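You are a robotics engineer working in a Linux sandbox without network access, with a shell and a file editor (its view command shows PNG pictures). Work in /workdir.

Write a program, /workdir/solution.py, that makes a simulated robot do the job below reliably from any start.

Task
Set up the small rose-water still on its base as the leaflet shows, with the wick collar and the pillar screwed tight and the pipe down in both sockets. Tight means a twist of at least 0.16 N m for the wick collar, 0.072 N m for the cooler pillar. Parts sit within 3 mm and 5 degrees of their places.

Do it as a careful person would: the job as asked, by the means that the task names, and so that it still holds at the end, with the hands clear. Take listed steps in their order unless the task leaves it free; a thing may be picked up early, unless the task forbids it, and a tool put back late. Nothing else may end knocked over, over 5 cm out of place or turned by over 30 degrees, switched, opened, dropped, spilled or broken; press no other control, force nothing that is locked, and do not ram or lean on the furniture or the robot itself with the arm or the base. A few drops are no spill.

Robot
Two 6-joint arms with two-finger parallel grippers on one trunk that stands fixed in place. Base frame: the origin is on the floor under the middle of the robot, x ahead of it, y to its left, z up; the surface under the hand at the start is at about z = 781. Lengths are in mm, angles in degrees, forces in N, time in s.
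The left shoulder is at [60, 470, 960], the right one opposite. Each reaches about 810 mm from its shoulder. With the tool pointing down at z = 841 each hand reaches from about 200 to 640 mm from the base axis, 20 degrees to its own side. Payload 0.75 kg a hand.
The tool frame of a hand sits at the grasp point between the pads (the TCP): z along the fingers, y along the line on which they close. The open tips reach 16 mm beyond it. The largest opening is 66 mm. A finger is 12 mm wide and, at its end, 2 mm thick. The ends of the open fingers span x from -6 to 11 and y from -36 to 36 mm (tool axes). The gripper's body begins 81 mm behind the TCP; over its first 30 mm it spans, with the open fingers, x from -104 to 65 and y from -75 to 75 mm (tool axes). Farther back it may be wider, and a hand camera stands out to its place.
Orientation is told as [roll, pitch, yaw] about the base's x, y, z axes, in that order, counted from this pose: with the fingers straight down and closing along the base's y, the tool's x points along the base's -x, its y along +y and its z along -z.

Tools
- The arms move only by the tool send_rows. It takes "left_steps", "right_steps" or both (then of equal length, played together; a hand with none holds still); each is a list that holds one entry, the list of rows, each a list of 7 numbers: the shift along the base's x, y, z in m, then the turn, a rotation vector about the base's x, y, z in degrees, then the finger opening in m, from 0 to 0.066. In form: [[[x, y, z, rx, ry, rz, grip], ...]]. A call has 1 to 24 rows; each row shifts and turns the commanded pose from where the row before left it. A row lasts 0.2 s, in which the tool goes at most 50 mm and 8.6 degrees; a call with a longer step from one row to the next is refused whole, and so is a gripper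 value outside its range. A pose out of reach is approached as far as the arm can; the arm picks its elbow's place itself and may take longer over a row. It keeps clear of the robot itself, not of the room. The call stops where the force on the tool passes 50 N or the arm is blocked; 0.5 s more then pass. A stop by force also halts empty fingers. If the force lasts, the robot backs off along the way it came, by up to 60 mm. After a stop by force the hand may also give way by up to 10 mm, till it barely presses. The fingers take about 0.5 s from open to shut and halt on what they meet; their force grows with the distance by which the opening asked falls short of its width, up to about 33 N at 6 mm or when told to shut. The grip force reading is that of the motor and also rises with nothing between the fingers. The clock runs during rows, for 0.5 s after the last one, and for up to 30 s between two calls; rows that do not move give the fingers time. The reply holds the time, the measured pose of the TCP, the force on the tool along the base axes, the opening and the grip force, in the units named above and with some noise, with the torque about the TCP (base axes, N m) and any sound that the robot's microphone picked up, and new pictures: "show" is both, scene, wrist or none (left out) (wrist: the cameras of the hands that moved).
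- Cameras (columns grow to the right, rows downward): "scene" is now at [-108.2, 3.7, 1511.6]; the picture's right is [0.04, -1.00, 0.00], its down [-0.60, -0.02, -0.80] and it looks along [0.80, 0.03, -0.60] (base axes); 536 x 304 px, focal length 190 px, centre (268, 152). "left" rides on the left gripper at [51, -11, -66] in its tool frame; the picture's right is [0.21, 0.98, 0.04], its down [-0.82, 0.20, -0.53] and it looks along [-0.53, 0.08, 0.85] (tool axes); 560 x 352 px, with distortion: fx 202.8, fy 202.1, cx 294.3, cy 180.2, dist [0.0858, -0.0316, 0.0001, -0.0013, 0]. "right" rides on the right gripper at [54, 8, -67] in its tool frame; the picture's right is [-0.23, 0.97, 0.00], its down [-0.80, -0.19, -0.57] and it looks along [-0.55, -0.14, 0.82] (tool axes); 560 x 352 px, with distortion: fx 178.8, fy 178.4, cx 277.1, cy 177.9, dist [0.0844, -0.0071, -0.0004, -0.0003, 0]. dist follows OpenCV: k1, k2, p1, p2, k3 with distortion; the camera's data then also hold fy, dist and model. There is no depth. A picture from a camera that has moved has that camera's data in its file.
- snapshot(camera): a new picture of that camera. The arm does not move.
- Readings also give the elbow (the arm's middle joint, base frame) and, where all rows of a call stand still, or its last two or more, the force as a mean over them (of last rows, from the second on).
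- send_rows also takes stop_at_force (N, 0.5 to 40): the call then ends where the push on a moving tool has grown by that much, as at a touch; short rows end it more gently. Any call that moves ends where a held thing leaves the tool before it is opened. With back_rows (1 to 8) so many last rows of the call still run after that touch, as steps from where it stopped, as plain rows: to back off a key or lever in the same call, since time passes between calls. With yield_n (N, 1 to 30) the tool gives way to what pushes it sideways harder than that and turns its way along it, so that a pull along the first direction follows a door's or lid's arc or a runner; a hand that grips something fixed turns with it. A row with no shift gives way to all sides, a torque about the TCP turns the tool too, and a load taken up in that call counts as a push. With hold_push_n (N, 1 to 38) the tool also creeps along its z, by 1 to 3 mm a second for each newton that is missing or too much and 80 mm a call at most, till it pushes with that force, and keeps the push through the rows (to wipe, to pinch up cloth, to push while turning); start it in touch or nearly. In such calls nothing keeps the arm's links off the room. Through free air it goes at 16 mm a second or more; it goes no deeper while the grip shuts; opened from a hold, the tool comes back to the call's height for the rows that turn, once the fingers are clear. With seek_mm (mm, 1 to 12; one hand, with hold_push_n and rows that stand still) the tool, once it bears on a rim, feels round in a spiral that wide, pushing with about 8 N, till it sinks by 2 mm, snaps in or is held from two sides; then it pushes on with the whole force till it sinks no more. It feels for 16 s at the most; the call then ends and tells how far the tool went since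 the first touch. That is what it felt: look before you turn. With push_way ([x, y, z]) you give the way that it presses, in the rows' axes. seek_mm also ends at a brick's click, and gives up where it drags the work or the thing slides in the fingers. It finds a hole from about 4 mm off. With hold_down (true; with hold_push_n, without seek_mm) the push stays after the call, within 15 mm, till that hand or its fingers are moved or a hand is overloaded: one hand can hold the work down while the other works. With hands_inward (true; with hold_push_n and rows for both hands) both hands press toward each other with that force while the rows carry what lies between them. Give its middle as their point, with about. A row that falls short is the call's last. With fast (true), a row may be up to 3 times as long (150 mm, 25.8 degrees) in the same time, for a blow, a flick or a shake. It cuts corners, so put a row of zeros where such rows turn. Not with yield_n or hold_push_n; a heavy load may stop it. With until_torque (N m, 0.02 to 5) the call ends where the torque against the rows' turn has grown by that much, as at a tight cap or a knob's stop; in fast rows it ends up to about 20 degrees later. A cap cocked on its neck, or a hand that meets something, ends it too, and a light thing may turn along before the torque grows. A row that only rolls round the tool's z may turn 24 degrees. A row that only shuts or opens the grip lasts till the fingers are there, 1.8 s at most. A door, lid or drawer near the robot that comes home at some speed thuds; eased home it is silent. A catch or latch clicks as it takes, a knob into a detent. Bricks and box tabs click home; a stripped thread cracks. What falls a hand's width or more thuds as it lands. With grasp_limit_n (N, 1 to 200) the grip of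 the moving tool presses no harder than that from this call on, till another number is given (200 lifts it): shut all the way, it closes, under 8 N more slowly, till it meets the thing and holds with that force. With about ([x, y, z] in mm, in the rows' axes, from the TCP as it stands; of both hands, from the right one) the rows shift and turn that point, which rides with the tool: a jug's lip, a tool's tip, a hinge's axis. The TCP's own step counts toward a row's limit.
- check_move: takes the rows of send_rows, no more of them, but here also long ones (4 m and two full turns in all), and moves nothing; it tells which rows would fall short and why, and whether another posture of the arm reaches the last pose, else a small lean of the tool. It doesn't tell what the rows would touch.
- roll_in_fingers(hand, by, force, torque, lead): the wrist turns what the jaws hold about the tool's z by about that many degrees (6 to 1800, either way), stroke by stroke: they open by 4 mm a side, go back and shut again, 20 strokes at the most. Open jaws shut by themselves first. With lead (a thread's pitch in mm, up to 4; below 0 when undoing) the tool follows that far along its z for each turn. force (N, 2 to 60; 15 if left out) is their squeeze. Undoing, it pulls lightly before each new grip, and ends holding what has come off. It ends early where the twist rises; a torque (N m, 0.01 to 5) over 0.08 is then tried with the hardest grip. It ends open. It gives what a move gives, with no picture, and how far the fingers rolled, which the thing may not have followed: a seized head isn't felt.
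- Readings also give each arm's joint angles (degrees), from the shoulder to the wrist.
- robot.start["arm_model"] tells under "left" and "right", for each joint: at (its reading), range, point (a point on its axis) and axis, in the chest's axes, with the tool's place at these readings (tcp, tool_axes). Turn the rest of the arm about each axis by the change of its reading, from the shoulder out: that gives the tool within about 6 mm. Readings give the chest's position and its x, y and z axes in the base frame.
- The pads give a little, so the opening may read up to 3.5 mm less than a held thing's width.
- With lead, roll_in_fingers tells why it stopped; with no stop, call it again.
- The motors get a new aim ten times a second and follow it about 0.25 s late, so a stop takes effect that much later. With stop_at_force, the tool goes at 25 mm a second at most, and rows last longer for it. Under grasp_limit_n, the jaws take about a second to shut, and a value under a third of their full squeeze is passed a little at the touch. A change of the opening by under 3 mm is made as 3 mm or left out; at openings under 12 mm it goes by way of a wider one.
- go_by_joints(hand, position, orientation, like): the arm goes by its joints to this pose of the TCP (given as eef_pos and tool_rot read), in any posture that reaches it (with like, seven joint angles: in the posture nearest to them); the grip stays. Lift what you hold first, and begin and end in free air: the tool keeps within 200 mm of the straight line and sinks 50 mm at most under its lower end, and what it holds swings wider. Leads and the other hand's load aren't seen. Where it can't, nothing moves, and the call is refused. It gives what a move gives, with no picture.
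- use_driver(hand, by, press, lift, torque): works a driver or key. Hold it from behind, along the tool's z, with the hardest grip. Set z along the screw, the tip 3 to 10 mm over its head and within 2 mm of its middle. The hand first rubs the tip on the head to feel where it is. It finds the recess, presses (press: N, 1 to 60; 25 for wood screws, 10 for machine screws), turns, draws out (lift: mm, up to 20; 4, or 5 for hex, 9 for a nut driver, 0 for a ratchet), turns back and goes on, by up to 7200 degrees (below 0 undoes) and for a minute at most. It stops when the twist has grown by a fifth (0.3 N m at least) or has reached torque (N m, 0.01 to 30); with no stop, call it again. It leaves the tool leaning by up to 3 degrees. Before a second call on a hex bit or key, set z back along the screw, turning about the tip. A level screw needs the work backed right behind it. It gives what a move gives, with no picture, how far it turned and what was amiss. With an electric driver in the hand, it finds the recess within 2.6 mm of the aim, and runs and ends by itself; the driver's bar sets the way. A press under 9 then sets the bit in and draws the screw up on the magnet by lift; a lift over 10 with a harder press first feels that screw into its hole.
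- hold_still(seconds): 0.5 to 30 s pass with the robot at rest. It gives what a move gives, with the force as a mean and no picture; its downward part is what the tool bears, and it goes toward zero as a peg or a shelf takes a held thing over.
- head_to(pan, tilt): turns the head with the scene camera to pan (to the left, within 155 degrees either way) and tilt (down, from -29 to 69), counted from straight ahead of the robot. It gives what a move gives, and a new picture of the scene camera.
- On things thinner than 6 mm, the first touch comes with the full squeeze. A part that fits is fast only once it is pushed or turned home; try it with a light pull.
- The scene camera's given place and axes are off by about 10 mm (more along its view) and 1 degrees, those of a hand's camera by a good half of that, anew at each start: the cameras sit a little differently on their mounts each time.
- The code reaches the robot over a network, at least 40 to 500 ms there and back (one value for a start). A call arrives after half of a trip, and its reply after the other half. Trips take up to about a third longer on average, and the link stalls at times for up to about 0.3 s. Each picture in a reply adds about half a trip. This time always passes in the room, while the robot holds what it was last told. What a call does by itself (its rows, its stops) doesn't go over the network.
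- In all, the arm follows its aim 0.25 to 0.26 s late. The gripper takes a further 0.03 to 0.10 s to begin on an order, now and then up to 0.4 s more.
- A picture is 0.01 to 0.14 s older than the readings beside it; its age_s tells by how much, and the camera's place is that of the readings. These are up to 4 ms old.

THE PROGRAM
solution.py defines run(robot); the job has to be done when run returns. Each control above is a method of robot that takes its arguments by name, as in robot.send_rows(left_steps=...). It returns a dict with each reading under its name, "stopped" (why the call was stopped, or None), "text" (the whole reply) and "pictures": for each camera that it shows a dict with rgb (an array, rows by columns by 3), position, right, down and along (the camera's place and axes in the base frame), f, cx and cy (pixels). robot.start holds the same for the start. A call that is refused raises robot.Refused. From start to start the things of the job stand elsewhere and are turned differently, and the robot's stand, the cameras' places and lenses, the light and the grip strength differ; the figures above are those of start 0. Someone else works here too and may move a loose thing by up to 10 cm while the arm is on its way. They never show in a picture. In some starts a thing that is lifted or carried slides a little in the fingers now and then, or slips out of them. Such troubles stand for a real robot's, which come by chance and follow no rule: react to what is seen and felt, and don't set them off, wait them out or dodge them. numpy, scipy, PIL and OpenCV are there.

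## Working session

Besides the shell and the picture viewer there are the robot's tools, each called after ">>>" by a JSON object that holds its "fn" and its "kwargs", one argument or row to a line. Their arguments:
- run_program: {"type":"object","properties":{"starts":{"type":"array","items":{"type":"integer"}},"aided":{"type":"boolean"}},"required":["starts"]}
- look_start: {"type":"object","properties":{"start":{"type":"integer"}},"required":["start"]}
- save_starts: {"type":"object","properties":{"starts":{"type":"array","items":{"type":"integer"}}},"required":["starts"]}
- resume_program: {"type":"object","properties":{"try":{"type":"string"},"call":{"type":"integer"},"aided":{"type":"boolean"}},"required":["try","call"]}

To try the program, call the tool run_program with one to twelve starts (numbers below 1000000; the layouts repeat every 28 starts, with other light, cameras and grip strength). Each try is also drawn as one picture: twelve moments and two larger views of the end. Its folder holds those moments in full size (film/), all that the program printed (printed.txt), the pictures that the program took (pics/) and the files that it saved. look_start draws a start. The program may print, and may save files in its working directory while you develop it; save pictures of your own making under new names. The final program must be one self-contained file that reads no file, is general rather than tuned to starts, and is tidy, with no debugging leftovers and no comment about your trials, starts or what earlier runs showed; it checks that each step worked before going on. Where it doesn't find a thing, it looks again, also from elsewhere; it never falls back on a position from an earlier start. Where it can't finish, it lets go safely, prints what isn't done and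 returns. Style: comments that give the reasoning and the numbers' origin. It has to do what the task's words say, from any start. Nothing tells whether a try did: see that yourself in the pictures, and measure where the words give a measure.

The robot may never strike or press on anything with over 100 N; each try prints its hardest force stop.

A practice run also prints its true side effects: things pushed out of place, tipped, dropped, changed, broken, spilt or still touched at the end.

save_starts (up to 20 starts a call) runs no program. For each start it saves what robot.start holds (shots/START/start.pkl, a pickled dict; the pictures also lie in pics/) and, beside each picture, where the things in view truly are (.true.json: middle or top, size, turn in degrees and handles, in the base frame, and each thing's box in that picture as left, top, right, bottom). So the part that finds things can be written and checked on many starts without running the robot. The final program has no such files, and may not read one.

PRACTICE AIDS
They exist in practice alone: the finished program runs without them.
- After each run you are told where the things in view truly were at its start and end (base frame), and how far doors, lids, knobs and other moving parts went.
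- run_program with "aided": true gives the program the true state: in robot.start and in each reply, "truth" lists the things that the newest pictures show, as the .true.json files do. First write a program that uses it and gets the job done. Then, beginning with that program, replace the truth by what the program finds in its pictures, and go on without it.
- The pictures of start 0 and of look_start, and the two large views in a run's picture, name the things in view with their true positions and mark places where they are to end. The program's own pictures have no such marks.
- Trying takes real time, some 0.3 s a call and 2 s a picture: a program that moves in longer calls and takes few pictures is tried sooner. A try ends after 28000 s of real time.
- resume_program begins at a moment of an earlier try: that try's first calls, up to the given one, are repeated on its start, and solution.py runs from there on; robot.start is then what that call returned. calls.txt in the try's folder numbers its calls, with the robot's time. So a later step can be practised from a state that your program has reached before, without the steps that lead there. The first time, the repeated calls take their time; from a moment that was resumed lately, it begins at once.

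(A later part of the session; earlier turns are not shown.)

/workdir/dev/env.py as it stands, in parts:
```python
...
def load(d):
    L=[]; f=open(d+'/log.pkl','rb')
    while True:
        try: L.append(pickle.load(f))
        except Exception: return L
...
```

>>> {"fn": "run_program", "kwargs": {
  "starts": [111,112,113,114,115,116,117,118,119,120],
  "aided": true
}}

```text
start 111: the program ran to its end; ended at 1588 s after 992 calls; force stops 0; side effects: none; picture: runs/049_start111/film.png
truly, at the start (base frame, mm): still base middle [502.0, 45.0, 800.0], turned -84.0 degrees; spirit burner middle [402.0, 263.0, 825.0], turned 12.0 degrees; stove ring middle [400.0, 378.0, 841.0], turned -96.0 degrees; still pot middle [571.0, 400.0, 849.0], turned -104.0 degrees; petal basket middle [482.0, 247.0, 836.0], turned -56.0 degrees; onion head middle [567.0, 275.0, 847.0], turned 95.0 degrees; receiver bottle middle [434.0, -343.0, 842.0], turned -161.0 degrees; drip funnel middle [411.0, -222.0, 809.0], turned -125.0 degrees; cooler drum middle [516.0, -215.0, 837.0], turned -83.0 degrees; swan neck pipe middle [628.0, -260.0, 829.0], turned -83.0 degrees; wick collar middle [413.0, -282.0, 818.0], turned -71.0 degrees; cooler pillar middle [565.0, -340.0, 868.0], turned -36.0 degrees; still pot board middle [483.0, 345.0, 795.0], turned -82.0 degrees; still cooler board middle [518.0, -273.0, 808.0], turned -83.0 degrees
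truly, at the end (base frame, mm): still base middle [500.0, 43.0, 800.0], turned -85.0 degrees; stove ring middle [495.0, 115.0, 838.0], turned -116.0 degrees; still pot middle [495.0, 115.0, 907.0], turned -148.0 degrees; onion head middle [495.0, 116.0, 980.0], turned 80.0 degrees; receiver bottle middle [509.0, -47.0, 833.0], turned -82.0 degrees; drip funnel middle [509.0, -48.0, 875.0], turned -101.0 degrees; cooler drum middle [527.0, -45.0, 949.0], turned -86.0 degrees; swan neck pipe middle [500.0, 35.0, 1018.0], turned -86.0 degrees; cooler pillar middle [564.0, -43.0, 884.0], turned 75.0 degrees; still pot board middle [483.0, 345.0, 795.0], turned -82.0 degrees; still cooler board middle [518.0, -273.0, 808.0], turned -83.0 degrees; small green t-shirt middle [354.0, 767.0, 819.0], its own corners (two of the hem, then the upper outer ends) [[340.0, 717.0, 791.0], [337.0, 782.0, 791.0], [323.0, 849.0, 791.0], [399.0, 706.0, 791.0]], the middle of its top edge [362.0, 823.0, 812.0], 20% lying open; small wicker basket middle [349.0, 765.0, 821.0], turned -83.0 degrees
truly, parts that move: kitchen scale tare button slides from 0 (shut) to 2 (open) mm: -0 at the start, -0 to -0 on the way, -0 at the end
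Seated the burner: 0.3 mm aside, 1.7 mm up, 0.5 degrees off.
Seated the collar: 0.0 mm aside, 3.7 mm up, 0.0 degrees off.
Tightened the collar: 1069 degrees, 0.28 N m.
Seated the burner: 0.7 mm aside, 0.6 mm up, 0.4 degrees off.
Seated the ring: 1.4 mm aside, 0.7 mm up, 0.7 degrees off.
Seated the pot: 0.4 mm aside, 1.1 mm up, 0.4 degrees off.
Seated the basket: 0.3 mm aside, -0.3 mm up, 0.6 degrees off.
Seated the head: 0.6 mm aside, 0.1 mm up, 0.3 degrees off.
Seated the pillar: 0.0 mm aside, 4.1 mm up, 0.0 degrees off.
Tightened the pillar: 1836 degrees, 0.14 N m.
Seated the bottle: 0.5 mm aside, 0.6 mm up, 0.5 degrees off.
Seated the funnel: 1.2 mm aside, -0.3 mm up, 0.5 degrees off.
Seated the drum: 0.8 mm aside, 1.4 mm up, 1.2 degrees off.
Seated the pipe: 0.3 mm aside, 0.1 mm up, 3.0 degrees off.
The still is set up.

start 112: the program ran to its end; ended at 1568 s after 963 calls; force stops 0; side effects: none; picture: runs/049_start112/film.png
truly, at the start (base frame, mm): still base middle [553.0, -134.0, 798.0], turned -75.0 degrees; spirit burner middle [461.0, 142.0, 821.0], turned -94.0 degrees; stove ring middle [499.0, 283.0, 837.0], turned 21.0 degrees; still pot middle [626.0, 305.0, 845.0], turned -37.0 degrees; petal basket middle [556.0, 180.0, 832.0], turned -39.0 degrees; onion head middle [650.0, 176.0, 843.0], turned 152.0 degrees; receiver bottle middle [357.0, -503.0, 842.0], turned -156.0 degrees; drip funnel middle [335.0, -381.0, 807.0], turned -140.0 degrees; cooler drum middle [442.0, -396.0, 836.0], turned -96.0 degrees; swan neck pipe middle [545.0, -466.0, 828.0], turned -96.0 degrees; wick collar middle [306.0, -447.0, 816.0], turned 9.0 degrees; cooler pillar middle [464.0, -533.0, 868.0], turned 101.0 degrees; still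 cooler board middle [432.0, -455.0, 806.0], turned -96.0 degrees; still pot board middle [566.0, 237.0, 791.0], turned -88.0 degrees; leaflet middle [801.0, -422.0, 914.0], turned -103.0 degrees
truly, at the end (base frame, mm): still base middle [530.0, -111.0, 798.0], turned -70.0 degrees; spirit burner middle [503.0, -41.0, 812.0], turned -72.0 degrees; stove ring middle [503.0, -41.0, 837.0], turned -79.0 degrees; still pot middle [504.0, -40.0, 908.0], turned -116.0 degrees; onion head middle [504.0, -39.0, 983.0], turned 99.0 degrees; receiver bottle middle [563.0, -199.0, 832.0], turned -123.0 degrees; drip funnel middle [564.0, -199.0, 875.0], turned -108.0 degrees; cooler drum middle [580.0, -191.0, 952.0], turned -72.0 degrees; swan neck pipe middle [532.0, -119.0, 1023.0], turned -71.0 degrees; cooler pillar middle [616.0, -179.0, 884.0], turned -116.0 degrees; still cooler board middle [431.0, -456.0, 806.0], turned -95.0 degrees; small green t-shirt middle [560.0, 615.0, 816.0], its own corners (two of the hem, then the upper outer ends) [[533.0, 571.0, 789.0], [548.0, 635.0, 788.0], [552.0, 703.0, 788.0], [588.0, 545.0, 788.0]], the middle of its top edge [582.0, 668.0, 809.0], 20% lying open; small wicker basket middle [554.0, 615.0, 819.0], turned -98.0 degrees
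truly, parts that move: kitchen scale tare button slides from 0 (shut) to 2 (open) mm: -0 at the start, -0 to -0 on the way, -0 at the end
Seated the burner: 1.0 mm aside, 1.4 mm up, 0.8 degrees off.
Seated the collar: 0.0 mm aside, 3.3 mm up, 0.0 degrees off.
Tightened the collar: 1200 degrees, 0.40 N m.
Seated the burner: 0.2 mm aside, 0.4 mm up, 0.6 degrees off.
Seated the ring: 0.5 mm aside, 0.9 mm up, 0.5 degrees off.
Seated the pot: 1.1 mm aside, 0.6 mm up, 0.9 degrees off.
Seated the basket: 1.2 mm aside, -0.0 mm up, 0.8 degrees off.
Seated the head: 0.4 mm aside, 0.1 mm up, 0.4 degrees off.
Seated the pillar: 0.0 mm aside, 4.1 mm up, 0.0 degrees off.
Tightened the pillar: 1375 degrees, 0.17 N m.
Seated the bottle: 0.4 mm aside, -0.0 mm up, 0.5 degrees off.
Seated the funnel: 1.0 mm aside, 0.2 mm up, 0.9 degrees off.
Seated the drum: 0.3 mm aside, 1.7 mm up, 1.9 degrees off.
Seated the pipe: 0.4 mm aside, 0.2 mm up, 1.2 degrees off.
The still is set up.

start 113: the program ran to its end; ended at 1515 s after 902 calls; force stops 0; side effects: none; picture: runs/049_start113/film.png
truly, at the start (base frame, mm): still base middle [511.0, -31.0, 800.0], turned -71.0 degrees; spirit burner middle [300.0, 228.0, 823.0], turned -106.0 degrees; stove ring middle [303.0, 344.0, 838.0], turned 100.0 degrees; still pot middle [477.0, 352.0, 846.0], turned -1.0 degrees; petal basket middle [426.0, 200.0, 834.0], turned 100.0 degrees; onion head middle [512.0, 251.0, 844.0], turned 154.0 degrees; receiver bottle middle [442.0, -456.0, 841.0], turned 112.0 degrees; drip funnel middle [360.0, -300.0, 803.0], turned 148.0 degrees; cooler drum middle [530.0, -307.0, 835.0], turned -84.0 degrees; swan neck pipe middle [634.0, -361.0, 828.0], turned -89.0 degrees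; wick collar middle [448.0, -362.0, 817.0], turned -113.0 degrees; cooler pillar middle [566.0, -432.0, 866.0], turned 123.0 degrees; still pot board middle [422.0, 293.0, 794.0], turned -84.0 degrees; still cooler board middle [527.0, -363.0, 807.0], turned -89.0 degrees
truly, at the end (base frame, mm): still base middle [513.0, -34.0, 800.0], turned -71.0 degrees; spirit burner middle [490.0, 31.0, 813.0], turned 22.0 degrees; stove ring middle [491.0, 32.0, 836.0], turned 109.0 degrees; still pot middle [491.0, 32.0, 903.0], turned -56.0 degrees; onion head middle [491.0, 32.0, 974.0], turned 110.0 degrees; receiver bottle middle [541.0, -118.0, 831.0], turned -126.0 degrees; drip funnel middle [541.0, -118.0, 872.0], turned 108.0 degrees; cooler drum middle [559.0, -111.0, 944.0], turned -72.0 degrees; swan neck pipe middle [515.0, -43.0, 1011.0], turned -72.0 degrees; cooler pillar middle [593.0, -100.0, 881.0], turned 61.0 degrees; still pot board middle [422.0, 293.0, 794.0], turned -84.0 degrees; small green t-shirt middle [333.0, 703.0, 819.0], its own corners (two of the hem, then the upper outer ends) [[319.0, 652.0, 791.0], [316.0, 718.0, 791.0], [301.0, 785.0, 791.0], [378.0, 643.0, 791.0]], the middle of its top edge [340.0, 759.0, 812.0], 20% lying open; still cooler board middle [528.0, -364.0, 807.0], turned -89.0 degrees; small wicker basket middle [327.0, 701.0, 821.0], turned -83.0 degrees; saffron mortar middle [561.0, 650.0, 818.0], turned -83.0 degrees
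truly, parts that move: kitchen scale tare button slides from 0 (shut) to 2 (open) mm: -0 at the start, -0 to -0 on the way, -0 at the end
Seated the burner: 0.5 mm aside, 1.6 mm up, 0.4 degrees off.
Seated the collar: 0.0 mm aside, 3.5 mm up, 0.0 degrees off.
Tightened the collar: 1240 degrees, 0.42 N m.
Seated the burner: 0.4 mm aside, 0.7 mm up, 0.2 degrees off.
Seated the ring: 1.0 mm aside, 0.6 mm up, 0.6 degrees off.
Seated the pot: 0.8 mm aside, 0.0 mm up, 0.5 degrees off.
Seated the basket: 0.4 mm aside, 0.1 mm up, 0.7 degrees off.
Seated the head: 0.9 mm aside, -0.6 mm up, 0.5 degrees off.
Seated the pillar: 0.0 mm aside, 4.1 mm up, 0.0 degrees off.
Tightened the pillar: 1595 degrees, 0.18 N m.
Seated the bottle: 0.8 mm aside, -0.1 mm up, 0.2 degrees off.
Seated the funnel: 0.5 mm aside, -0.2 mm up, 0.3 degrees off.
Seated the drum: 1.1 mm aside, 1.1 mm up, 1.1 degrees off.
Seated the pipe: 0.5 mm aside, -1.1 mm up, 0.4 degrees off.
The still is set up.

start 114: the program ran to its end; ended at 2533 s after 1682 calls; force stops 0; side effects: none; picture: runs/049_start114/film.png
truly, at the start (base frame, mm): still base middle [571.0, 68.0, 794.0], turned -64.0 degrees; spirit burner middle [604.0, -314.0, 818.0], turned -12.0 degrees; stove ring middle [530.0, -200.0, 834.0], turned 151.0 degrees; still pot middle [666.0, -171.0, 842.0], turned -112.0 degrees; petal basket middle [526.0, -329.0, 829.0], turned 129.0 degrees; onion head middle [681.0, -325.0, 840.0], turned 4.0 degrees; receiver bottle middle [393.0, 261.0, 836.0], turned -83.0 degrees; drip funnel middle [422.0, -249.0, 791.0], turned 19.0 degrees; cooler drum middle [451.0, 429.0, 830.0], turned -70.0 degrees; swan neck pipe middle [569.0, 410.0, 823.0], turned -70.0 degrees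; wick collar middle [380.0, 325.0, 812.0], turned -8.0 degrees; cooler pillar middle [526.0, 319.0, 862.0], turned -92.0 degrees; still cooler board middle [467.0, 374.0, 802.0], turned -70.0 degrees; still pot board middle [604.0, -255.0, 789.0], turned -79.0 degrees
truly, at the end (base frame, mm): still base middle [536.0, 33.0, 794.0], turned -79.0 degrees; spirit burner middle [523.0, 103.0, 808.0], turned -165.0 degrees; stove ring middle [523.0, 103.0, 831.0], turned 51.0 degrees; still pot middle [522.0, 102.0, 900.0], turned -174.0 degrees; onion head middle [522.0, 102.0, 972.0], turned 11.0 degrees; receiver bottle middle [552.0, -56.0, 827.0], turned -176.0 degrees; drip funnel middle [552.0, -56.0, 868.0], turned -109.0 degrees; cooler drum middle [570.0, -53.0, 941.0], turned -79.0 degrees; swan neck pipe middle [535.0, 22.0, 1010.0], turned -80.0 degrees; cooler pillar middle [606.0, -46.0, 877.0], turned 160.0 degrees; still cooler board middle [467.0, 374.0, 802.0], turned -70.0 degrees; small green t-shirt middle [319.0, 774.0, 813.0], its own corners (two of the hem, then the upper outer ends) [[310.0, 722.0, 786.0], [301.0, 788.0, 785.0], [280.0, 853.0, 785.0], [370.0, 718.0, 785.0]], the middle of its top edge [321.0, 831.0, 806.0], 20% lying open
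truly, parts that move: kitchen scale tare button slides from 0 (shut) to 2 (open) mm: -0 at the start, -0 to -0 on the way, -0 at the end
Seated the burner: 0.8 mm aside, 1.4 mm up, 0.7 degrees off.
Seated the collar: 0.0 mm aside, 2.8 mm up, 0.0 degrees off.
Tightened the collar: 1184 degrees, 0.34 N m.
Seated the burner: 0.3 mm aside, 0.5 mm up, 0.6 degrees off.
Seated the ring: 0.7 mm aside, 0.9 mm up, 0.2 degrees off.
Seated the pot: 1.8 mm aside, 0.4 mm up, 0.3 degrees off.
Seated the basket: 0.5 mm aside, -0.3 mm up, 0.4 degrees off.
Seated the head: 0.5 mm aside, 0.2 mm up, 0.6 degrees off.
Seated the pillar: 0.0 mm aside, 4.1 mm up, 0.0 degrees off.
Starting over with the pillar: the pillar has not come down tight.
Tightened the pillar: 2427 degrees, 0.08 N m.
Seated the bottle: 0.4 mm aside, 0.2 mm up, 0.4 degrees off.
Seated the funnel: 0.2 mm aside, -0.4 mm up, 0.2 degrees off.
Seated the drum: 0.9 mm aside, 0.1 mm up, 0.4 degrees off.
Seated the pipe: 1.3 mm aside, -0.0 mm up, 2.9 degrees off.
The still is set up.

start 115: the program ran to its end; ended at 2210 s after 1027 calls; force stops 0; side effects: none; picture: runs/049_start115/film.png
truly, at the start (base frame, mm): still base middle [518.0, 74.0, 803.0], turned -101.0 degrees; spirit burner middle [328.0, 317.0, 826.0], turned 108.0 degrees; stove ring middle [322.0, 475.0, 842.0], turned -101.0 degrees; still pot middle [510.0, 462.0, 850.0], turned -154.0 degrees; petal basket middle [400.0, 316.0, 837.0], turned -62.0 degrees; onion head middle [513.0, 323.0, 848.0], turned -49.0 degrees; receiver bottle middle [439.0, -326.0, 845.0], turned 3.0 degrees; drip funnel middle [339.0, -230.0, 800.0], turned -5.0 degrees; cooler drum middle [513.0, -209.0, 839.0], turned -85.0 degrees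; swan neck pipe middle [624.0, -257.0, 832.0], turned -85.0 degrees; wick collar middle [402.0, -267.0, 821.0], turned 73.0 degrees; cooler pillar middle [558.0, -336.0, 871.0], turned 45.0 degrees; still cooler board middle [514.0, -267.0, 811.0], turned -85.0 degrees; still pot board middle [425.0, 411.0, 797.0], turned -81.0 degrees
truly, at the end (base frame, mm): still base middle [516.0, 69.0, 803.0], turned -101.0 degrees; spirit burner middle [531.0, 139.0, 816.0], turned 152.0 degrees; stove ring middle [530.0, 139.0, 840.0], turned -119.0 degrees; still pot middle [530.0, 139.0, 909.0], turned -171.0 degrees; onion head middle [531.0, 140.0, 982.0], turned -45.0 degrees; receiver bottle middle [498.0, -22.0, 835.0], turned 0.0 degrees; drip funnel middle [498.0, -22.0, 877.0], turned 131.0 degrees; cooler drum middle [517.0, -24.0, 952.0], turned -103.0 degrees; swan neck pipe middle [514.0, 60.0, 1021.0], turned -102.0 degrees; cooler pillar middle [553.0, -32.0, 887.0], turned -34.0 degrees; still pot board middle [425.0, 411.0, 797.0], turned -81.0 degrees; still cooler board middle [513.0, -267.0, 811.0], turned -85.0 degrees; small green t-shirt middle [360.0, 780.0, 821.0], its own corners (two of the hem, then the upper outer ends) [[345.0, 730.0, 794.0], [344.0, 796.0, 793.0], [332.0, 863.0, 794.0], [404.0, 718.0, 794.0]], the middle of its top edge [370.0, 836.0, 814.0], 20% lying open; small wicker basket middle [355.0, 778.0, 824.0], turned -85.0 degrees
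truly, parts that move: kitchen scale tare button slides from 0 (shut) to 2 (open) mm: -0 at the start, -0 to -0 on the way, -0 at the end
Seated the burner: 0.8 mm aside, 1.3 mm up, 0.5 degrees off.
Seated the collar: 0.0 mm aside, 2.8 mm up, 0.0 degrees off.
Tightened the collar: 1097 degrees, 0.45 N m.
Seated the burner: 0.5 mm aside, 0.7 mm up, 0.1 degrees off.
Seated the ring: 0.7 mm aside, 0.5 mm up, 0.5 degrees off.
Seated the pot: 0.4 mm aside, 0.9 mm up, 0.3 degrees off.
Seated the basket: 0.7 mm aside, -0.4 mm up, 0.6 degrees off.
Seated the head: 0.2 mm aside, -0.6 mm up, 0.3 degrees off.
Seated the pillar: 0.0 mm aside, 3.8 mm up, 0.0 degrees off.
Tightened the pillar: 1380 degrees, 0.08 N m.
Seated the bottle: 0.3 mm aside, -0.3 mm up, 0.2 degrees off.
Seated the funnel: 1.0 mm aside, -0.1 mm up, 1.2 degrees off.
Seated the drum: 0.4 mm aside, 2.2 mm up, 1.3 degrees off.
Seated the pipe: 0.4 mm aside, -0.8 mm up, 1.8 degrees off.
The still is set up.

start 116: the program ran to its end; ended at 1766 s after 973 calls; force stops 0; side effects: none; picture: runs/049_start116/film.png
truly, at the start (base frame, mm): still base middle [480.0, -91.0, 792.0], turned -88.0 degrees; spirit burner middle [550.0, -336.0, 815.0], turned -103.0 degrees; stove ring middle [408.0, -427.0, 832.0], turned -142.0 degrees; still pot middle [559.0, -432.0, 839.0], turned 57.0 degrees; petal basket middle [483.0, -323.0, 827.0], turned -38.0 degrees; onion head middle [360.0, -309.0, 837.0], turned 102.0 degrees; receiver bottle middle [503.0, 375.0, 833.0], turned 62.0 degrees; drip funnel middle [290.0, -352.0, 795.0], turned -54.0 degrees; cooler drum middle [434.0, 237.0, 828.0], turned 90.0 degrees; swan neck pipe middle [330.0, 295.0, 820.0], turned 90.0 degrees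; wick collar middle [517.0, 281.0, 809.0], turned 126.0 degrees; cooler pillar middle [401.0, 365.0, 859.0], turned 98.0 degrees; still cooler board middle [439.0, 294.0, 799.0], turned 90.0 degrees; still pot board middle [458.0, -394.0, 787.0], turned 88.0 degrees
truly, at the end (base frame, mm): still base middle [483.0, -92.0, 792.0], turned -86.0 degrees; spirit burner middle [479.0, -21.0, 805.0], turned 4.0 degrees; stove ring middle [479.0, -21.0, 829.0], turned -36.0 degrees; still pot middle [480.0, -20.0, 897.0], turned 66.0 degrees; onion head middle [481.0, -21.0, 969.0], turned 68.0 degrees; receiver bottle middle [489.0, -181.0, 824.0], turned -36.0 degrees; drip funnel middle [488.0, -181.0, 865.0], turned -73.0 degrees; cooler drum middle [507.0, -180.0, 939.0], turned -87.0 degrees; swan neck pipe middle [483.0, -101.0, 1007.0], turned -88.0 degrees; cooler pillar middle [544.0, -178.0, 874.0], turned 53.0 degrees; still pot board middle [458.0, -394.0, 787.0], turned 88.0 degrees; small green t-shirt middle [379.0, 657.0, 810.0], its own corners (two of the hem, then the upper outer ends) [[359.0, 609.0, 783.0], [364.0, 675.0, 783.0], [357.0, 742.0, 783.0], [417.0, 593.0, 783.0]], the middle of its top edge [392.0, 712.0, 803.0], 20% lying open; small wicker basket middle [373.0, 656.0, 813.0], turned -89.0 degrees; still cooler board middle [438.0, 294.0, 799.0], turned 90.0 degrees; saffron mortar middle [599.0, 579.0, 810.0], turned -89.0 degrees
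truly, parts that move: kitchen scale tare button slides from 0 (shut) to 2 (open) mm: -0 at the start, -0 to -0 on the way, -0 at the end
Seated the burner: 1.0 mm aside, 1.7 mm up, 0.6 degrees off.
Seated the collar: 0.0 mm aside, 3.1 mm up, 0.0 degrees off.
Tightened the collar: 1120 degrees, 0.57 N m.
Seated the burner: 0.6 mm aside, 1.4 mm up, 0.8 degrees off.
Seated the ring: 0.4 mm aside, 0.7 mm up, 0.1 degrees off.
Seated the pot: 1.1 mm aside, 0.4 mm up, 0.6 degrees off.
Seated the basket: 0.6 mm aside, -0.3 mm up, 0.7 degrees off.
Seated the head: 0.9 mm aside, -0.2 mm up, 0.7 degrees off.
Seated the pillar: 0.0 mm aside, 3.8 mm up, 0.0 degrees off.
Tightened the pillar: 1560 degrees, 0.27 N m.
Seated the bottle: 0.4 mm aside, 0.3 mm up, 0.3 degrees off.
Seated the funnel: 1.2 mm aside, 0.1 mm up, 1.2 degrees off.
Seated the drum: 0.7 mm aside, 2.5 mm up, 1.8 degrees off.
Seated the pipe: 0.8 mm aside, 1.1 mm up, 2.9 degrees off.
The still is set up.

start 117: the program ran to its end; ended at 1836 s after 1011 calls; force stops 0; side effects: none; picture: runs/049_start117/film.png
truly, at the start (base frame, mm): still base middle [547.0, 42.0, 795.0], turned -99.0 degrees; spirit burner middle [342.0, 310.0, 820.0], turned 140.0 degrees; stove ring middle [359.0, 478.0, 837.0], turned -167.0 degrees; still pot middle [542.0, 445.0, 845.0], turned -93.0 degrees; petal basket middle [459.0, 297.0, 832.0], turned 125.0 degrees; onion head middle [561.0, 308.0, 843.0], turned 43.0 degrees; receiver bottle middle [484.0, -381.0, 838.0], turned -144.0 degrees; drip funnel middle [365.0, -249.0, 791.0], turned -38.0 degrees; cooler drum middle [548.0, -234.0, 832.0], turned -84.0 degrees; swan neck pipe middle [664.0, -283.0, 824.0], turned -84.0 degrees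; wick collar middle [431.0, -335.0, 813.0], turned 160.0 degrees; cooler pillar middle [597.0, -365.0, 865.0], turned -54.0 degrees; still pot board middle [470.0, 403.0, 789.0], turned -91.0 degrees; still cooler board middle [550.0, -294.0, 803.0], turned -84.0 degrees
truly, at the end (base frame, mm): still base middle [547.0, 41.0, 795.0], turned -99.0 degrees; spirit burner middle [559.0, 115.0, 809.0], turned -123.0 degrees; stove ring middle [559.0, 115.0, 833.0], turned 73.0 degrees; still pot middle [559.0, 115.0, 905.0], turned -84.0 degrees; onion head middle [558.0, 114.0, 981.0], turned 61.0 degrees; receiver bottle middle [531.0, -52.0, 828.0], turned -73.0 degrees; drip funnel middle [531.0, -52.0, 872.0], turned 157.0 degrees; cooler drum middle [550.0, -56.0, 949.0], turned -99.0 degrees; swan neck pipe middle [543.0, 30.0, 1021.0], turned -100.0 degrees; cooler pillar middle [589.0, -62.0, 882.0], turned -143.0 degrees; still pot board middle [470.0, 403.0, 789.0], turned -91.0 degrees; small green t-shirt middle [383.0, 751.0, 812.0], its own corners (two of the hem, then the upper outer ends) [[368.0, 701.0, 785.0], [367.0, 766.0, 785.0], [354.0, 833.0, 785.0], [427.0, 689.0, 785.0]], the middle of its top edge [392.0, 807.0, 805.0], 20% lying open; still cooler board middle [550.0, -294.0, 803.0], turned -84.0 degrees; small wicker basket middle [378.0, 749.0, 815.0], turned -84.0 degrees; saffron mortar middle [598.0, 625.0, 812.0], turned -28.0 degrees
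truly, parts that move: kitchen scale tare button slides from 0 (shut) to 2 (open) mm: -0 at the start, -0 to -0 on the way, -0 at the end
Seated the burner: 1.1 mm aside, 1.7 mm up, 0.7 degrees off.
Seated the collar: 0.0 mm aside, 2.6 mm up, 0.0 degrees off.
Tightened the collar: 1012 degrees, 0.42 N m.
Seated the burner: 0.5 mm aside, 0.6 mm up, 0.3 degrees off.
Seated the ring: 0.4 mm aside, 0.8 mm up, 0.5 degrees off.
Starting over with the pot: the pot is not where it was.
Seated the pot: 1.2 mm aside, 0.4 mm up, 0.3 degrees off.
Seated the basket: 0.8 mm aside, -0.0 mm up, 0.1 degrees off.
Seated the head: 1.1 mm aside, 0.2 mm up, 0.6 degrees off.
Seated the pillar: 0.0 mm aside, 4.1 mm up, 0.0 degrees off.
Tightened the pillar: 1656 degrees, 0.19 N m.
Seated the bottle: 0.4 mm aside, -0.2 mm up, 0.5 degrees off.
Seated the funnel: 0.9 mm aside, -0.3 mm up, 1.2 degrees off.
Seated the drum: 0.4 mm aside, 2.0 mm up, 1.7 degrees off.
Seated the pipe: 0.5 mm aside, -0.0 mm up, 0.9 degrees off.
The still is set up.

start 118: the program ran to its end; ended at 1691 s after 865 calls; force stops 0; side effects: none; picture: runs/049_start118/film.png
truly, at the start (base frame, mm): still base middle [566.0, -28.0, 790.0], turned -103.0 degrees; spirit burner middle [508.0, 302.0, 813.0], turned -50.0 degrees; stove ring middle [646.0, 446.0, 829.0], turned -171.0 degrees; still pot middle [488.0, 430.0, 836.0], turned 29.0 degrees; petal basket middle [571.0, 302.0, 824.0], turned -148.0 degrees; onion head middle [677.0, 305.0, 834.0], turned -71.0 degrees; receiver bottle middle [424.0, -401.0, 831.0], turned 71.0 degrees; drip funnel middle [361.0, -287.0, 787.0], turned 65.0 degrees; cooler drum middle [540.0, -272.0, 825.0], turned -98.0 degrees; swan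 neck pipe middle [632.0, -342.0, 818.0], turned -98.0 degrees; wick collar middle [446.0, -319.0, 807.0], turned -108.0 degrees; cooler pillar middle [554.0, -400.0, 856.0], turned 57.0 degrees; still cooler board middle [527.0, -327.0, 797.0], turned -98.0 degrees; still pot board middle [594.0, 374.0, 785.0], turned -86.0 degrees
truly, at the end (base frame, mm): still base middle [572.0, -33.0, 790.0], turned -101.0 degrees; spirit burner middle [585.0, 35.0, 803.0], turned -81.0 degrees; stove ring middle [585.0, 35.0, 826.0], turned 83.0 degrees; still pot middle [585.0, 35.0, 893.0], turned -99.0 degrees; onion head middle [585.0, 36.0, 963.0], turned -40.0 degrees; receiver bottle middle [555.0, -119.0, 821.0], turned 154.0 degrees; drip funnel middle [555.0, -119.0, 862.0], turned -166.0 degrees; cooler drum middle [572.0, -122.0, 933.0], turned -102.0 degrees; swan neck pipe middle [568.0, -41.0, 1000.0], turned -102.0 degrees; wick collar middle [585.0, 35.0, 824.0], turned -154.0 degrees; cooler pillar middle [607.0, -129.0, 871.0], turned 174.0 degrees; still cooler board middle [527.0, -327.0, 797.0], turned -98.0 degrees; still pot board middle [594.0, 374.0, 785.0], turned -86.0 degrees; small green t-shirt middle [489.0, 736.0, 809.0], its own corners (two of the hem, then the upper outer ends) [[468.0, 688.0, 782.0], [474.0, 753.0, 781.0], [469.0, 821.0, 781.0], [525.0, 670.0, 781.0]], the middle of its top edge [504.0, 790.0, 802.0], 20% lying open
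truly, parts that move: kitchen scale tare button slides from 0 (shut) to 2 (open) mm: -0 at the start, -0 to -0 on the way, -0 at the end
Seated the burner: 0.3 mm aside, 1.2 mm up, 0.5 degrees off.
Seated the collar: 0.0 mm aside, 2.9 mm up, 0.0 degrees off.
Tightened the collar: 983 degrees, 0.37 N m.
Seated the burner: 0.7 mm aside, 1.0 mm up, 0.1 degrees off.
Seated the ring: 0.8 mm aside, -0.3 mm up, 0.5 degrees off.
Seated the pot: 1.9 mm aside, 0.9 mm up, 0.3 degrees off.
Seated the basket: 0.6 mm aside, -0.4 mm up, 0.8 degrees off.
Seated the head: 0.3 mm aside, -0.4 mm up, 0.4 degrees off.
Seated the pillar: 0.0 mm aside, 3.1 mm up, 0.0 degrees off.
Tightened the pillar: 1412 degrees, 0.18 N m.
Seated the bottle: 0.6 mm aside, -0.4 mm up, 0.1 degrees off.
Seated the funnel: 0.6 mm aside, -0.3 mm up, 0.5 degrees off.
Seated the drum: 0.7 mm aside, 1.6 mm up, 1.1 degrees off.
Seated the pipe: 2.0 mm aside, -1.5 mm up, 4.2 degrees off.
The still is set up.

start 119: the program ran to its end; ended at 1791 s after 986 calls; force stops 0; side effects: none; picture: runs/049_start119/film.png
truly, at the start (base frame, mm): still base middle [515.0, -14.0, 795.0], turned -83.0 degrees; spirit burner middle [385.0, 233.0, 818.0], turned -12.0 degrees; stove ring middle [434.0, 374.0, 835.0], turned 147.0 degrees; still pot middle [553.0, 399.0, 843.0], turned 126.0 degrees; petal basket middle [464.0, 267.0, 830.0], turned -61.0 degrees; onion head middle [598.0, 248.0, 841.0], turned -161.0 degrees; receiver bottle middle [392.0, -406.0, 838.0], turned 159.0 degrees; drip funnel middle [378.0, -283.0, 804.0], turned 130.0 degrees; cooler drum middle [485.0, -289.0, 832.0], turned -93.0 degrees; swan neck pipe middle [592.0, -349.0, 824.0], turned -91.0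 degrees; wick collar middle [357.0, -338.0, 813.0], turned 42.0 degrees; cooler pillar middle [518.0, -422.0, 864.0], turned -9.0 degrees; still pot board middle [494.0, 334.0, 789.0], turned -88.0 degrees; still cooler board middle [480.0, -348.0, 802.0], turned -91.0 degrees
truly, at the end (base frame, mm): still base middle [516.0, -15.0, 795.0], turned -83.0 degrees; spirit burner middle [507.0, 58.0, 808.0], turned 165.0 degrees; stove ring middle [507.0, 57.0, 833.0], turned 164.0 degrees; still pot middle [508.0, 57.0, 903.0], turned 122.0 degrees; onion head middle [508.0, 57.0, 977.0], turned -152.0 degrees; receiver bottle middle [528.0, -106.0, 828.0], turned -98.0 degrees; drip funnel middle [528.0, -106.0, 870.0], turned 179.0 degrees; cooler drum middle [546.0, -105.0, 946.0], turned -82.0 degrees; swan neck pipe middle [516.0, -25.0, 1017.0], turned -84.0 degrees; wick collar middle [507.0, 58.0, 830.0], turned -116.0 degrees; cooler pillar middle [583.0, -100.0, 880.0], turned 59.0 degrees; still cooler board middle [480.0, -348.0, 802.0], turned -91.0 degrees; still pot board middle [494.0, 334.0, 789.0], turned -88.0 degrees; small green t-shirt middle [369.0, 719.0, 813.0], its own corners (two of the hem, then the upper outer ends) [[352.0, 670.0, 785.0], [353.0, 736.0, 785.0], [343.0, 803.0, 785.0], [410.0, 656.0, 785.0]], the middle of its top edge [380.0, 775.0, 806.0], 20% lying open; small wicker basket middle [363.0, 717.0, 815.0], turned -86.0 degrees
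truly, parts that move: kitchen scale tare button slides from 0 (shut) to 2 (open) mm: -0 at the start, -0 to -0 on the way, -0 at the end
Seated the burner: 0.7 mm aside, 1.2 mm up, 0.3 degrees off.
Seated the collar: 0.0 mm aside, 4.2 mm up, 0.0 degrees off.
Tightened the collar: 1288 degrees, 0.24 N m.
Seated the burner: 0.1 mm aside, 0.7 mm up, 0.2 degrees off.
Seated the ring: 1.2 mm aside, 0.2 mm up, 0.7 degrees off.
Seated the pot: 0.7 mm aside, 1.7 mm up, 0.1 degrees off.
Seated the basket: 0.4 mm aside, -0.8 mm up, 0.6 degrees off.
Seated the head: 0.6 mm aside, -1.0 mm up, 0.8 degrees off.
Seated the pillar: 0.0 mm aside, 4.1 mm up, 0.0 degrees off.
Tightened the pillar: 1540 degrees, 0.17 N m.
Seated the bottle: 0.0 mm aside, 0.4 mm up, 0.3 degrees off.
Seated the funnel: 0.7 mm aside, 0.6 mm up, 0.3 degrees off.
Starting over with the drum: the drum has slipped out of the fingers.
Seated the drum: 0.6 mm aside, 1.3 mm up, 1.2 degrees off.
Seated the pipe: 0.1 mm aside, -0.5 mm up, 1.1 degrees off.
The still is set up.

start 120: the program ran to its end; ended at 1603 s after 961 calls; force stops 0; side effects: none; picture: runs/049_start120/film.png
truly, at the start (base frame, mm): still base middle [479.0, 27.0, 806.0], turned -95.0 degrees; spirit burner middle [478.0, 292.0, 830.0], turned 14.0 degrees; stove ring middle [417.0, 407.0, 846.0], turned 56.0 degrees; still pot middle [565.0, 419.0, 853.0], turned 109.0 degrees; petal basket middle [369.0, 291.0, 841.0], turned -80.0 degrees; onion head middle [552.0, 295.0, 852.0], turned -122.0 degrees; receiver bottle middle [374.0, -349.0, 848.0], turned 177.0 degrees; drip funnel middle [296.0, -216.0, 809.0], turned -153.0 degrees; cooler drum middle [464.0, -233.0, 842.0], turned -86.0 degrees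; swan neck pipe middle [572.0, -282.0, 834.0], turned -86.0 degrees; wick collar middle [370.0, -288.0, 823.0], turned 94.0 degrees; cooler pillar middle [506.0, -358.0, 873.0], turned 8.0 degrees; still cooler board middle [464.0, -290.0, 814.0], turned -86.0 degrees; still pot board middle [490.0, 362.0, 801.0], turned -95.0 degrees
truly, at the end (base frame, mm): still base middle [480.0, 26.0, 806.0], turned -95.0 degrees; stove ring middle [487.0, 97.0, 843.0], turned 50.0 degrees; still pot middle [488.0, 98.0, 911.0], turned 26.0 degrees; onion head middle [488.0, 99.0, 983.0], turned 171.0 degrees; receiver bottle middle [472.0, -63.0, 838.0], turned 165.0 degrees; drip funnel middle [472.0, -62.0, 879.0], turned -106.0 degrees; cooler drum middle [490.0, -63.0, 952.0], turned -98.0 degrees; swan neck pipe middle [478.0, 19.0, 1020.0], turned -97.0 degrees; cooler pillar middle [526.0, -68.0, 888.0], turned 112.0 degrees; still pot board middle [490.0, 362.0, 801.0], turned -95.0 degrees; still cooler board middle [464.0, -290.0, 814.0], turned -86.0 degrees; small green t-shirt middle [437.0, 771.0, 825.0], its own corners (two of the hem, then the upper outer ends) [[415.0, 724.0, 797.0], [423.0, 789.0, 797.0], [420.0, 857.0, 797.0], [472.0, 704.0, 797.0]], the middle of its top edge [454.0, 825.0, 818.0], 20% lying open; small wicker basket middle [431.0, 770.0, 827.0], turned -92.0 degrees
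truly, parts that move: kitchen scale tare button slides from 0 (shut) to 2 (open) mm: -0 at the start, -0 to -0 on the way, -0 at the end
Seated the burner: 0.6 mm aside, 1.8 mm up, 0.9 degrees off.
Seated the collar: 0.0 mm aside, 3.9 mm up, 0.0 degrees off.
Tightened the collar: 1202 degrees, 0.33 N m.
Seated the burner: 0.4 mm aside, 0.3 mm up, 0.5 degrees off.
Seated the ring: 0.4 mm aside, 0.6 mm up, 0.7 degrees off.
Seated the pot: 1.6 mm aside, 1.1 mm up, 0.3 degrees off.
Seated the basket: 0.3 mm aside, -0.3 mm up, 0.6 degrees off.
Seated the head: 0.6 mm aside, -0.1 mm up, 0.1 degrees off.
Seated the pillar: 0.0 mm aside, 4.1 mm up, 0.0 degrees off.
Tightened the pillar: 1778 degrees, 0.15 N m.
Seated the bottle: 0.1 mm aside, 0.5 mm up, 0.6 degrees off.
Seated the funnel: 1.0 mm aside, -0.6 mm up, 0.7 degrees off.
Seated the drum: 0.6 mm aside, 1.9 mm up, 1.6 degrees off.
Seated the pipe: 1.0 mm aside, -0.3 mm up, 3.9 degrees off.
The still is set up.
```

```bash
cd /workdir && cp -r src old/src14; python3 dev/res.py 049; cat dev/tw5.py
```

```text
049_start111  pillar 1836 stalled×4 T0.14 collar 1069 stalled×6 T0.28 | fails 0
049_start112  pillar 1375 stalled×4 T0.17 collar 1200 stalled×4 T0.40 | fails 0
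049_start113  pillar 1595 stalled×2 T0.18 collar 1240 stalled×3 T0.42 | fails 0
049_start114  pillar 2427 stalled×38 T0.08 collar 1184 stalled×4 T0.34 pipe[ 1.3 -3.1 -0.1] y-1 t2 | fails 1
049_start115  pillar 1380 stalled×8 T0.08 collar 1097 stalled×5 T0.45 | fails 0
049_start116  pillar 1560 stalled×2 T0.27 collar 1120 stalled×2 T0.56 head[ 0.2  3.  -0.2] y154 t0 | fails 0
049_start117  pillar 1656 stalled×4 T0.20 collar 1012 stalled×3 T0.42 pipe[ 1.7 -2.2 -1. ] y-1 t1 | fails 1
049_start118  pillar 1412 stalled×3 T0.18 collar 983 stalled×2 T0.37 | fails 0
049_start119  pillar 1540 stalled×5 T0.17 collar 1288 stalled×4 T0.24 | fails 1
049_start120  pillar 1778 stalled×4 T0.15 collar 1202 stalled×2 T0.33 head[-2.5  1.6  0.4] y-94 t0 pipe[-2.2 -1.4 -1.4] y-2 t2 | fails 0
import glob,re,sys,numpy as np,pickle
out=[]
for d in sorted(glob.glob('/workdir/runs/03[4-9]_*')+glob.glob('/workdir/runs/0[4-9]*')):
    try: lines=open(d+'/dbg.txt').read().split('\n')
    except: continue
    cur=None
    for i,l in enumerate(lines):
        if l.startswith('== '):
            cur=None
            if l.startswith('== tighten'): cur=[]; out.append((d.split('/')[-1].replace('_start','s'),l.split()[2],cur))
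        elif l.startswith('   stroke ') and cur is not None and 'TRUE' in lines[i+1]:
            w=l.split(); y=float(re.search(r'yaw (-?\d+)',lines[i+1]).group(1))
            try: cur.append((float(w[1]),float(w[2]),float(w[3]),float(w[4]),int(w[5]),y))
            except Exception: pass
pickle.dump(out,open('/tmp/tw5.pkl','wb'))
for name in ('pillar','collar'):
  print(name)
  for d,n,c in out:
    if n!=name or len(c)<3 or (len(sys.argv)>1 and d<sys.argv[1]): continue
    c=np.array(c); step=np.diff(c[:,0]); dy=-((np.diff(c[:,5])+180)%360-180)
    st=np.nonzero(dy>0.5*step)[0]; k=st[-1]+2 if len(st) else 0
    free=c[:k,2]
    print(f"{d:7s} {c[0,0]:5.0f} stall@{c[k-1,0]:5.0f} end {c[-1,0]:5.0f} sq{c[-1,3]:3.0f} free sd {free.std():.3f} max {free.max():.2f} | after:",' '.join(f'{x*100:.0f}' for x in c[k:,2]),'| dy',' '.join(f'{x:.0f}' for x in dy[k-1:][:8]))
```

```bash
cd /workdir && python3 dev/summ.py 049 114 115 118 120 | cut -c1-420
```

```text
049_start114 end@1681 2532.7 
  [draw_nearer base@14] base [-23. -21. 0. -0. -0. -12.] 78.0 25.0 17.3 left; base [-22. -22. 1. 0. -0. -9.] 30.0; 
  [seat burner@75] gone? basket 0.24 507; 2 descents; 
  [seat collar@140] verify collar 0.36 710 [0.4 2.8 0.6]; 
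  [tighten collar@213] gone? base 0.34 1556; strokes 1145:0.40 1165:0.09 1184:0.34 sq46 n51; 
  [seat burner@350] inhand burner 0.27 541 [-0.3 -0.3 -0.7 -0.1 -2.4 0.2]; inhand burner 0.27 541 [-0.3 -0.3 -0.7 -0.1 -2.4 0.2]; check burner 0.41 733 [ 1. 0.2 0.2 0.3 -0.5 0.5]; 
  [seat ring@405] inhand ring 0.88 123 [ -0.9 1.9 -10.6 -2.9 1.9 0.9]; check base 0.45 949 [-6. 2.3 0.8 0.7 -0.7 -0.3]; 2 descents; 
  [seat pot@492] inhand pot 0.36 264 [-1. 0.1 1.2 -0.2 -0.9 0.1]; 2 descents; 
  [seat head@604] 2 descents; 
  [tighten pillar@733] FAIL pillar the pillar has not come down tight 1273; strokes 2183:-0.01 2200:0.09 2217:-0.10 sq106 n133; 
  [tighten pillar@1321] approach [-0.5 0.6 -2.3 -0.2 0.4 0.5] [-12.3, -7.5, 0.6]; strokes 2392:-0.02 2409:0.11 2427:0.08 sq66 n12; 
  [seat drum@1529] approach [ 1.7 0.1 1.9 -0.1 0.2 -0.2] [3.0, 1.4, 9.9]; check base 0.15 77 [ 0.1 0.3 0.1 -0. -0. 0.3]; 12 descents; 
  [seat pipe@1594] check base 0.39 93 [-0.3 0.7 0.8 -0. -0. 0.1]; 13 descents; 
  [end@1681] FINAL pipe [ 1.3 -3.1 -0.1] yaw -1 tilt 2;
049_start115 end@1026 2208.6 
  [seat collar@57] 2 descents; 
  [tighten collar@157] strokes 1059:0.45 1078:0.22 1097:0.54 sq38 n47; 
  [seat burner@279] inhand burner 0.44 572 [-0.8 0.7 -5.3 -0.3 -4.7 -2.9]; 
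  [seat ring@332] 2 descents; 
  [tighten pillar@556] strokes 1340:-0.02 1360:0.08 1380:0.19 sq38 n69; 
  [seat bottle@775] 2 descents; 
  [seat drum@877] 12 descents; 
  [seat pipe@943] 10 descents;
049_start118 end@864 1690.3 
  [tighten collar@116] strokes 945:0.29 964:0.37 983:0.43 sq26 n41; 
  [seat ring@257] inhand ring 0.8 538 [ 6.9 -2. -5.2 -1.2 4.1 -2.3]; 
  [seat basket@346] verify basket 0.32 534 [ 0.6 -0.4 0.8]; 
  [tighten pillar@473] strokes 1375:0.08 1393:0.18 1412:0.19 sq26 n77; 
  [seat bottle@657] gone? pipe 0.33 202; 
  [seat drum@728] 10 descents; 
  [seat pipe@786] inhand pipe 0.32 179 [-0.6 0.7 -0.1 -0.5 -0.4 0.2]; inhand pipe 0.32 179 [-0.6 0.7 -0.1 -0.5 -0.4 0.2]; inhand pipe 0.31 201 [ 0.2 -0.1 0.1 0. 0.1 -0. ]; inhand pipe 0.31 201 [ 0.2 -0.1 0.1 0. 0.1 -0. ]; inhand pipe 0.28 188 [-0. 0. -0.2 -0.1 0.2 -0. ]; inhand pipe 0.28 188 [-0. 0. -0.2 -0.1 0.2 -0. ]; verify pipe 0.66 1028 [ 2. -1.5 4.2]; 8 descents;
049_start120 end@960 1603.1 
  [seat collar@50] check burner 0.41 242 [-0.1 0.2 0.6 -0.6 -0.3 -0.3]; 
  [tighten collar@122] approach [-0.1 0.4 -2.1 -0.3 0. 0.3] [-5.3, -9.6, -2.8]; strokes 1164:0.33 1183:0.54 1202:0.23 sq42 n53; 
  [seat burner@273] inhand burner 0.35 561 [-1. 0.2 -0.6 -0.5 -2. 1.4]; 
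  [tighten pillar@511] strokes 1742:0.13 1760:0.19 1778:0.15 sq26 n97; 
  [seat drum@815] 11 descents; 
  [seat pipe@877] approach [ 0.1 -2.1 -1.7 -0.6 0. -0.2] [-1.6, 1.2, 2.5]; route 0.71 [4. 4.]; 9 descents; 
  [end@960] FINAL head [-2.5 1.6 0.4] yaw -94 tilt 0; FINAL pipe [-2.2 -1.4 -1.4] yaw -2 tilt 2;
```

```bash
cd /workdir/dev && cat res.py | head -30; grep -n "^TN" tr.py | cut -c1-400; python3 - <<'EOF'
import pickle
f=open('/workdir/runs/049_start116/log.pkl','rb')
for i in range(14): n,a,r=pickle.load(f)
for i in range(600): 
    n,a,r=pickle.load(f)
    if r.get('truth'): T=r['truth']
for t in T[:4]: print({k:v for k,v in t.items() if k!='box'})
EOF
```

```text
import glob,re,sys,numpy as np
for d in sorted(glob.glob(f'/workdir/runs/{sys.argv[1]}_*')):
    try: lines=open(d+'/dbg.txt').read().split('\n')
    except: continue
    o=[]; C={'pillar':[],'collar':[]}; cur=None
    for i,l in enumerate(lines):
        if l.startswith('== '): cur=C[l.split()[2]] if l.startswith('== tighten') else None
        elif l.startswith('   stroke ') and cur is not None and 'TRUE' in lines[i+1] and 'yaw' in lines[i+1]:
            cur.append((float(l.split()[1]),float(l.split()[3]),float(re.search(r'yaw (-?\d+)',lines[i+1]).group(1))))
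        m=re.search(r'FINAL (\w+) \[(.*?)\] yaw (\S+) tilt (\S+)',l)
        if m:
            v=np.array(m.group(2).split(),float)
            if np.hypot(*v[:2])>2.5 or abs(v[2])>2.5 or float(m.group(4))>2 or m.group(1) in('drum','pipe') and abs(float(m.group(3)))>3: o.append(f'{m.group(1)}{v} y{m.group(3)} t{m.group(4)}')
        if l.startswith('FINAL collar') and abs(float(l.split()[3]))>1.5: o.append(l[6:])
    s=''
    for n,c in C.items():
        if len(c)>4:
            c=np.array(c); dy=-((np.diff(c[:,2])+180)%360-180); k=0
            while k<len(dy) and abs(dy[-1-k])<5: k+=1
            s+=f' {n} {c[-1,0]:.0f} stalled×{k} T{np.median(c[-3:,1]):.2f}'
    print(d.split('/')[-1],s,*o,'| fails',sum(l.startswith('FAIL') for l in lines))
1:TN={'base':'still base','burner':'spirit burner','collar':'wick collar','ring':'stove ring','pot':'still pot','basket':'petal basket','head':'onion head','pillar':'cooler pillar','bottle':'receiver bottle','funnel':'drip funnel','drum':'cooler drum','pipe':'swan neck pipe'}
2:TN2={**TN,'lamp':'spirit burner'}
{'name': 'still base', 'centre': [483.0, -91.0, 792.0], 'size': [313.0, 161.0, 32.0], 'yaw': -86.0, 'tilt': 0, 'foot_top_z': [776.0, 808.0]}
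{'name': 'spirit burner', 'centre': [478.0, -20.0, 805.0], 'size': [49.0, 49.0, 36.0], 'yaw': 4.0, 'tilt': 0, 'foot_top_z': [787.0, 823.0]}
{'name': 'stove ring', 'centre': [479.0, -20.0, 829.0], 'size': [97.0, 97.0, 68.0], 'yaw': -36.0, 'tilt': 0, 'foot_top_z': [795.0, 863.0]}
{'name': 'still pot', 'centre': [479.0, -20.0, 897.0], 'size': [110.0, 110.0, 83.0], 'yaw': 66.0, 'tilt': 0, 'foot_top_z': [855.0, 938.0]}
```

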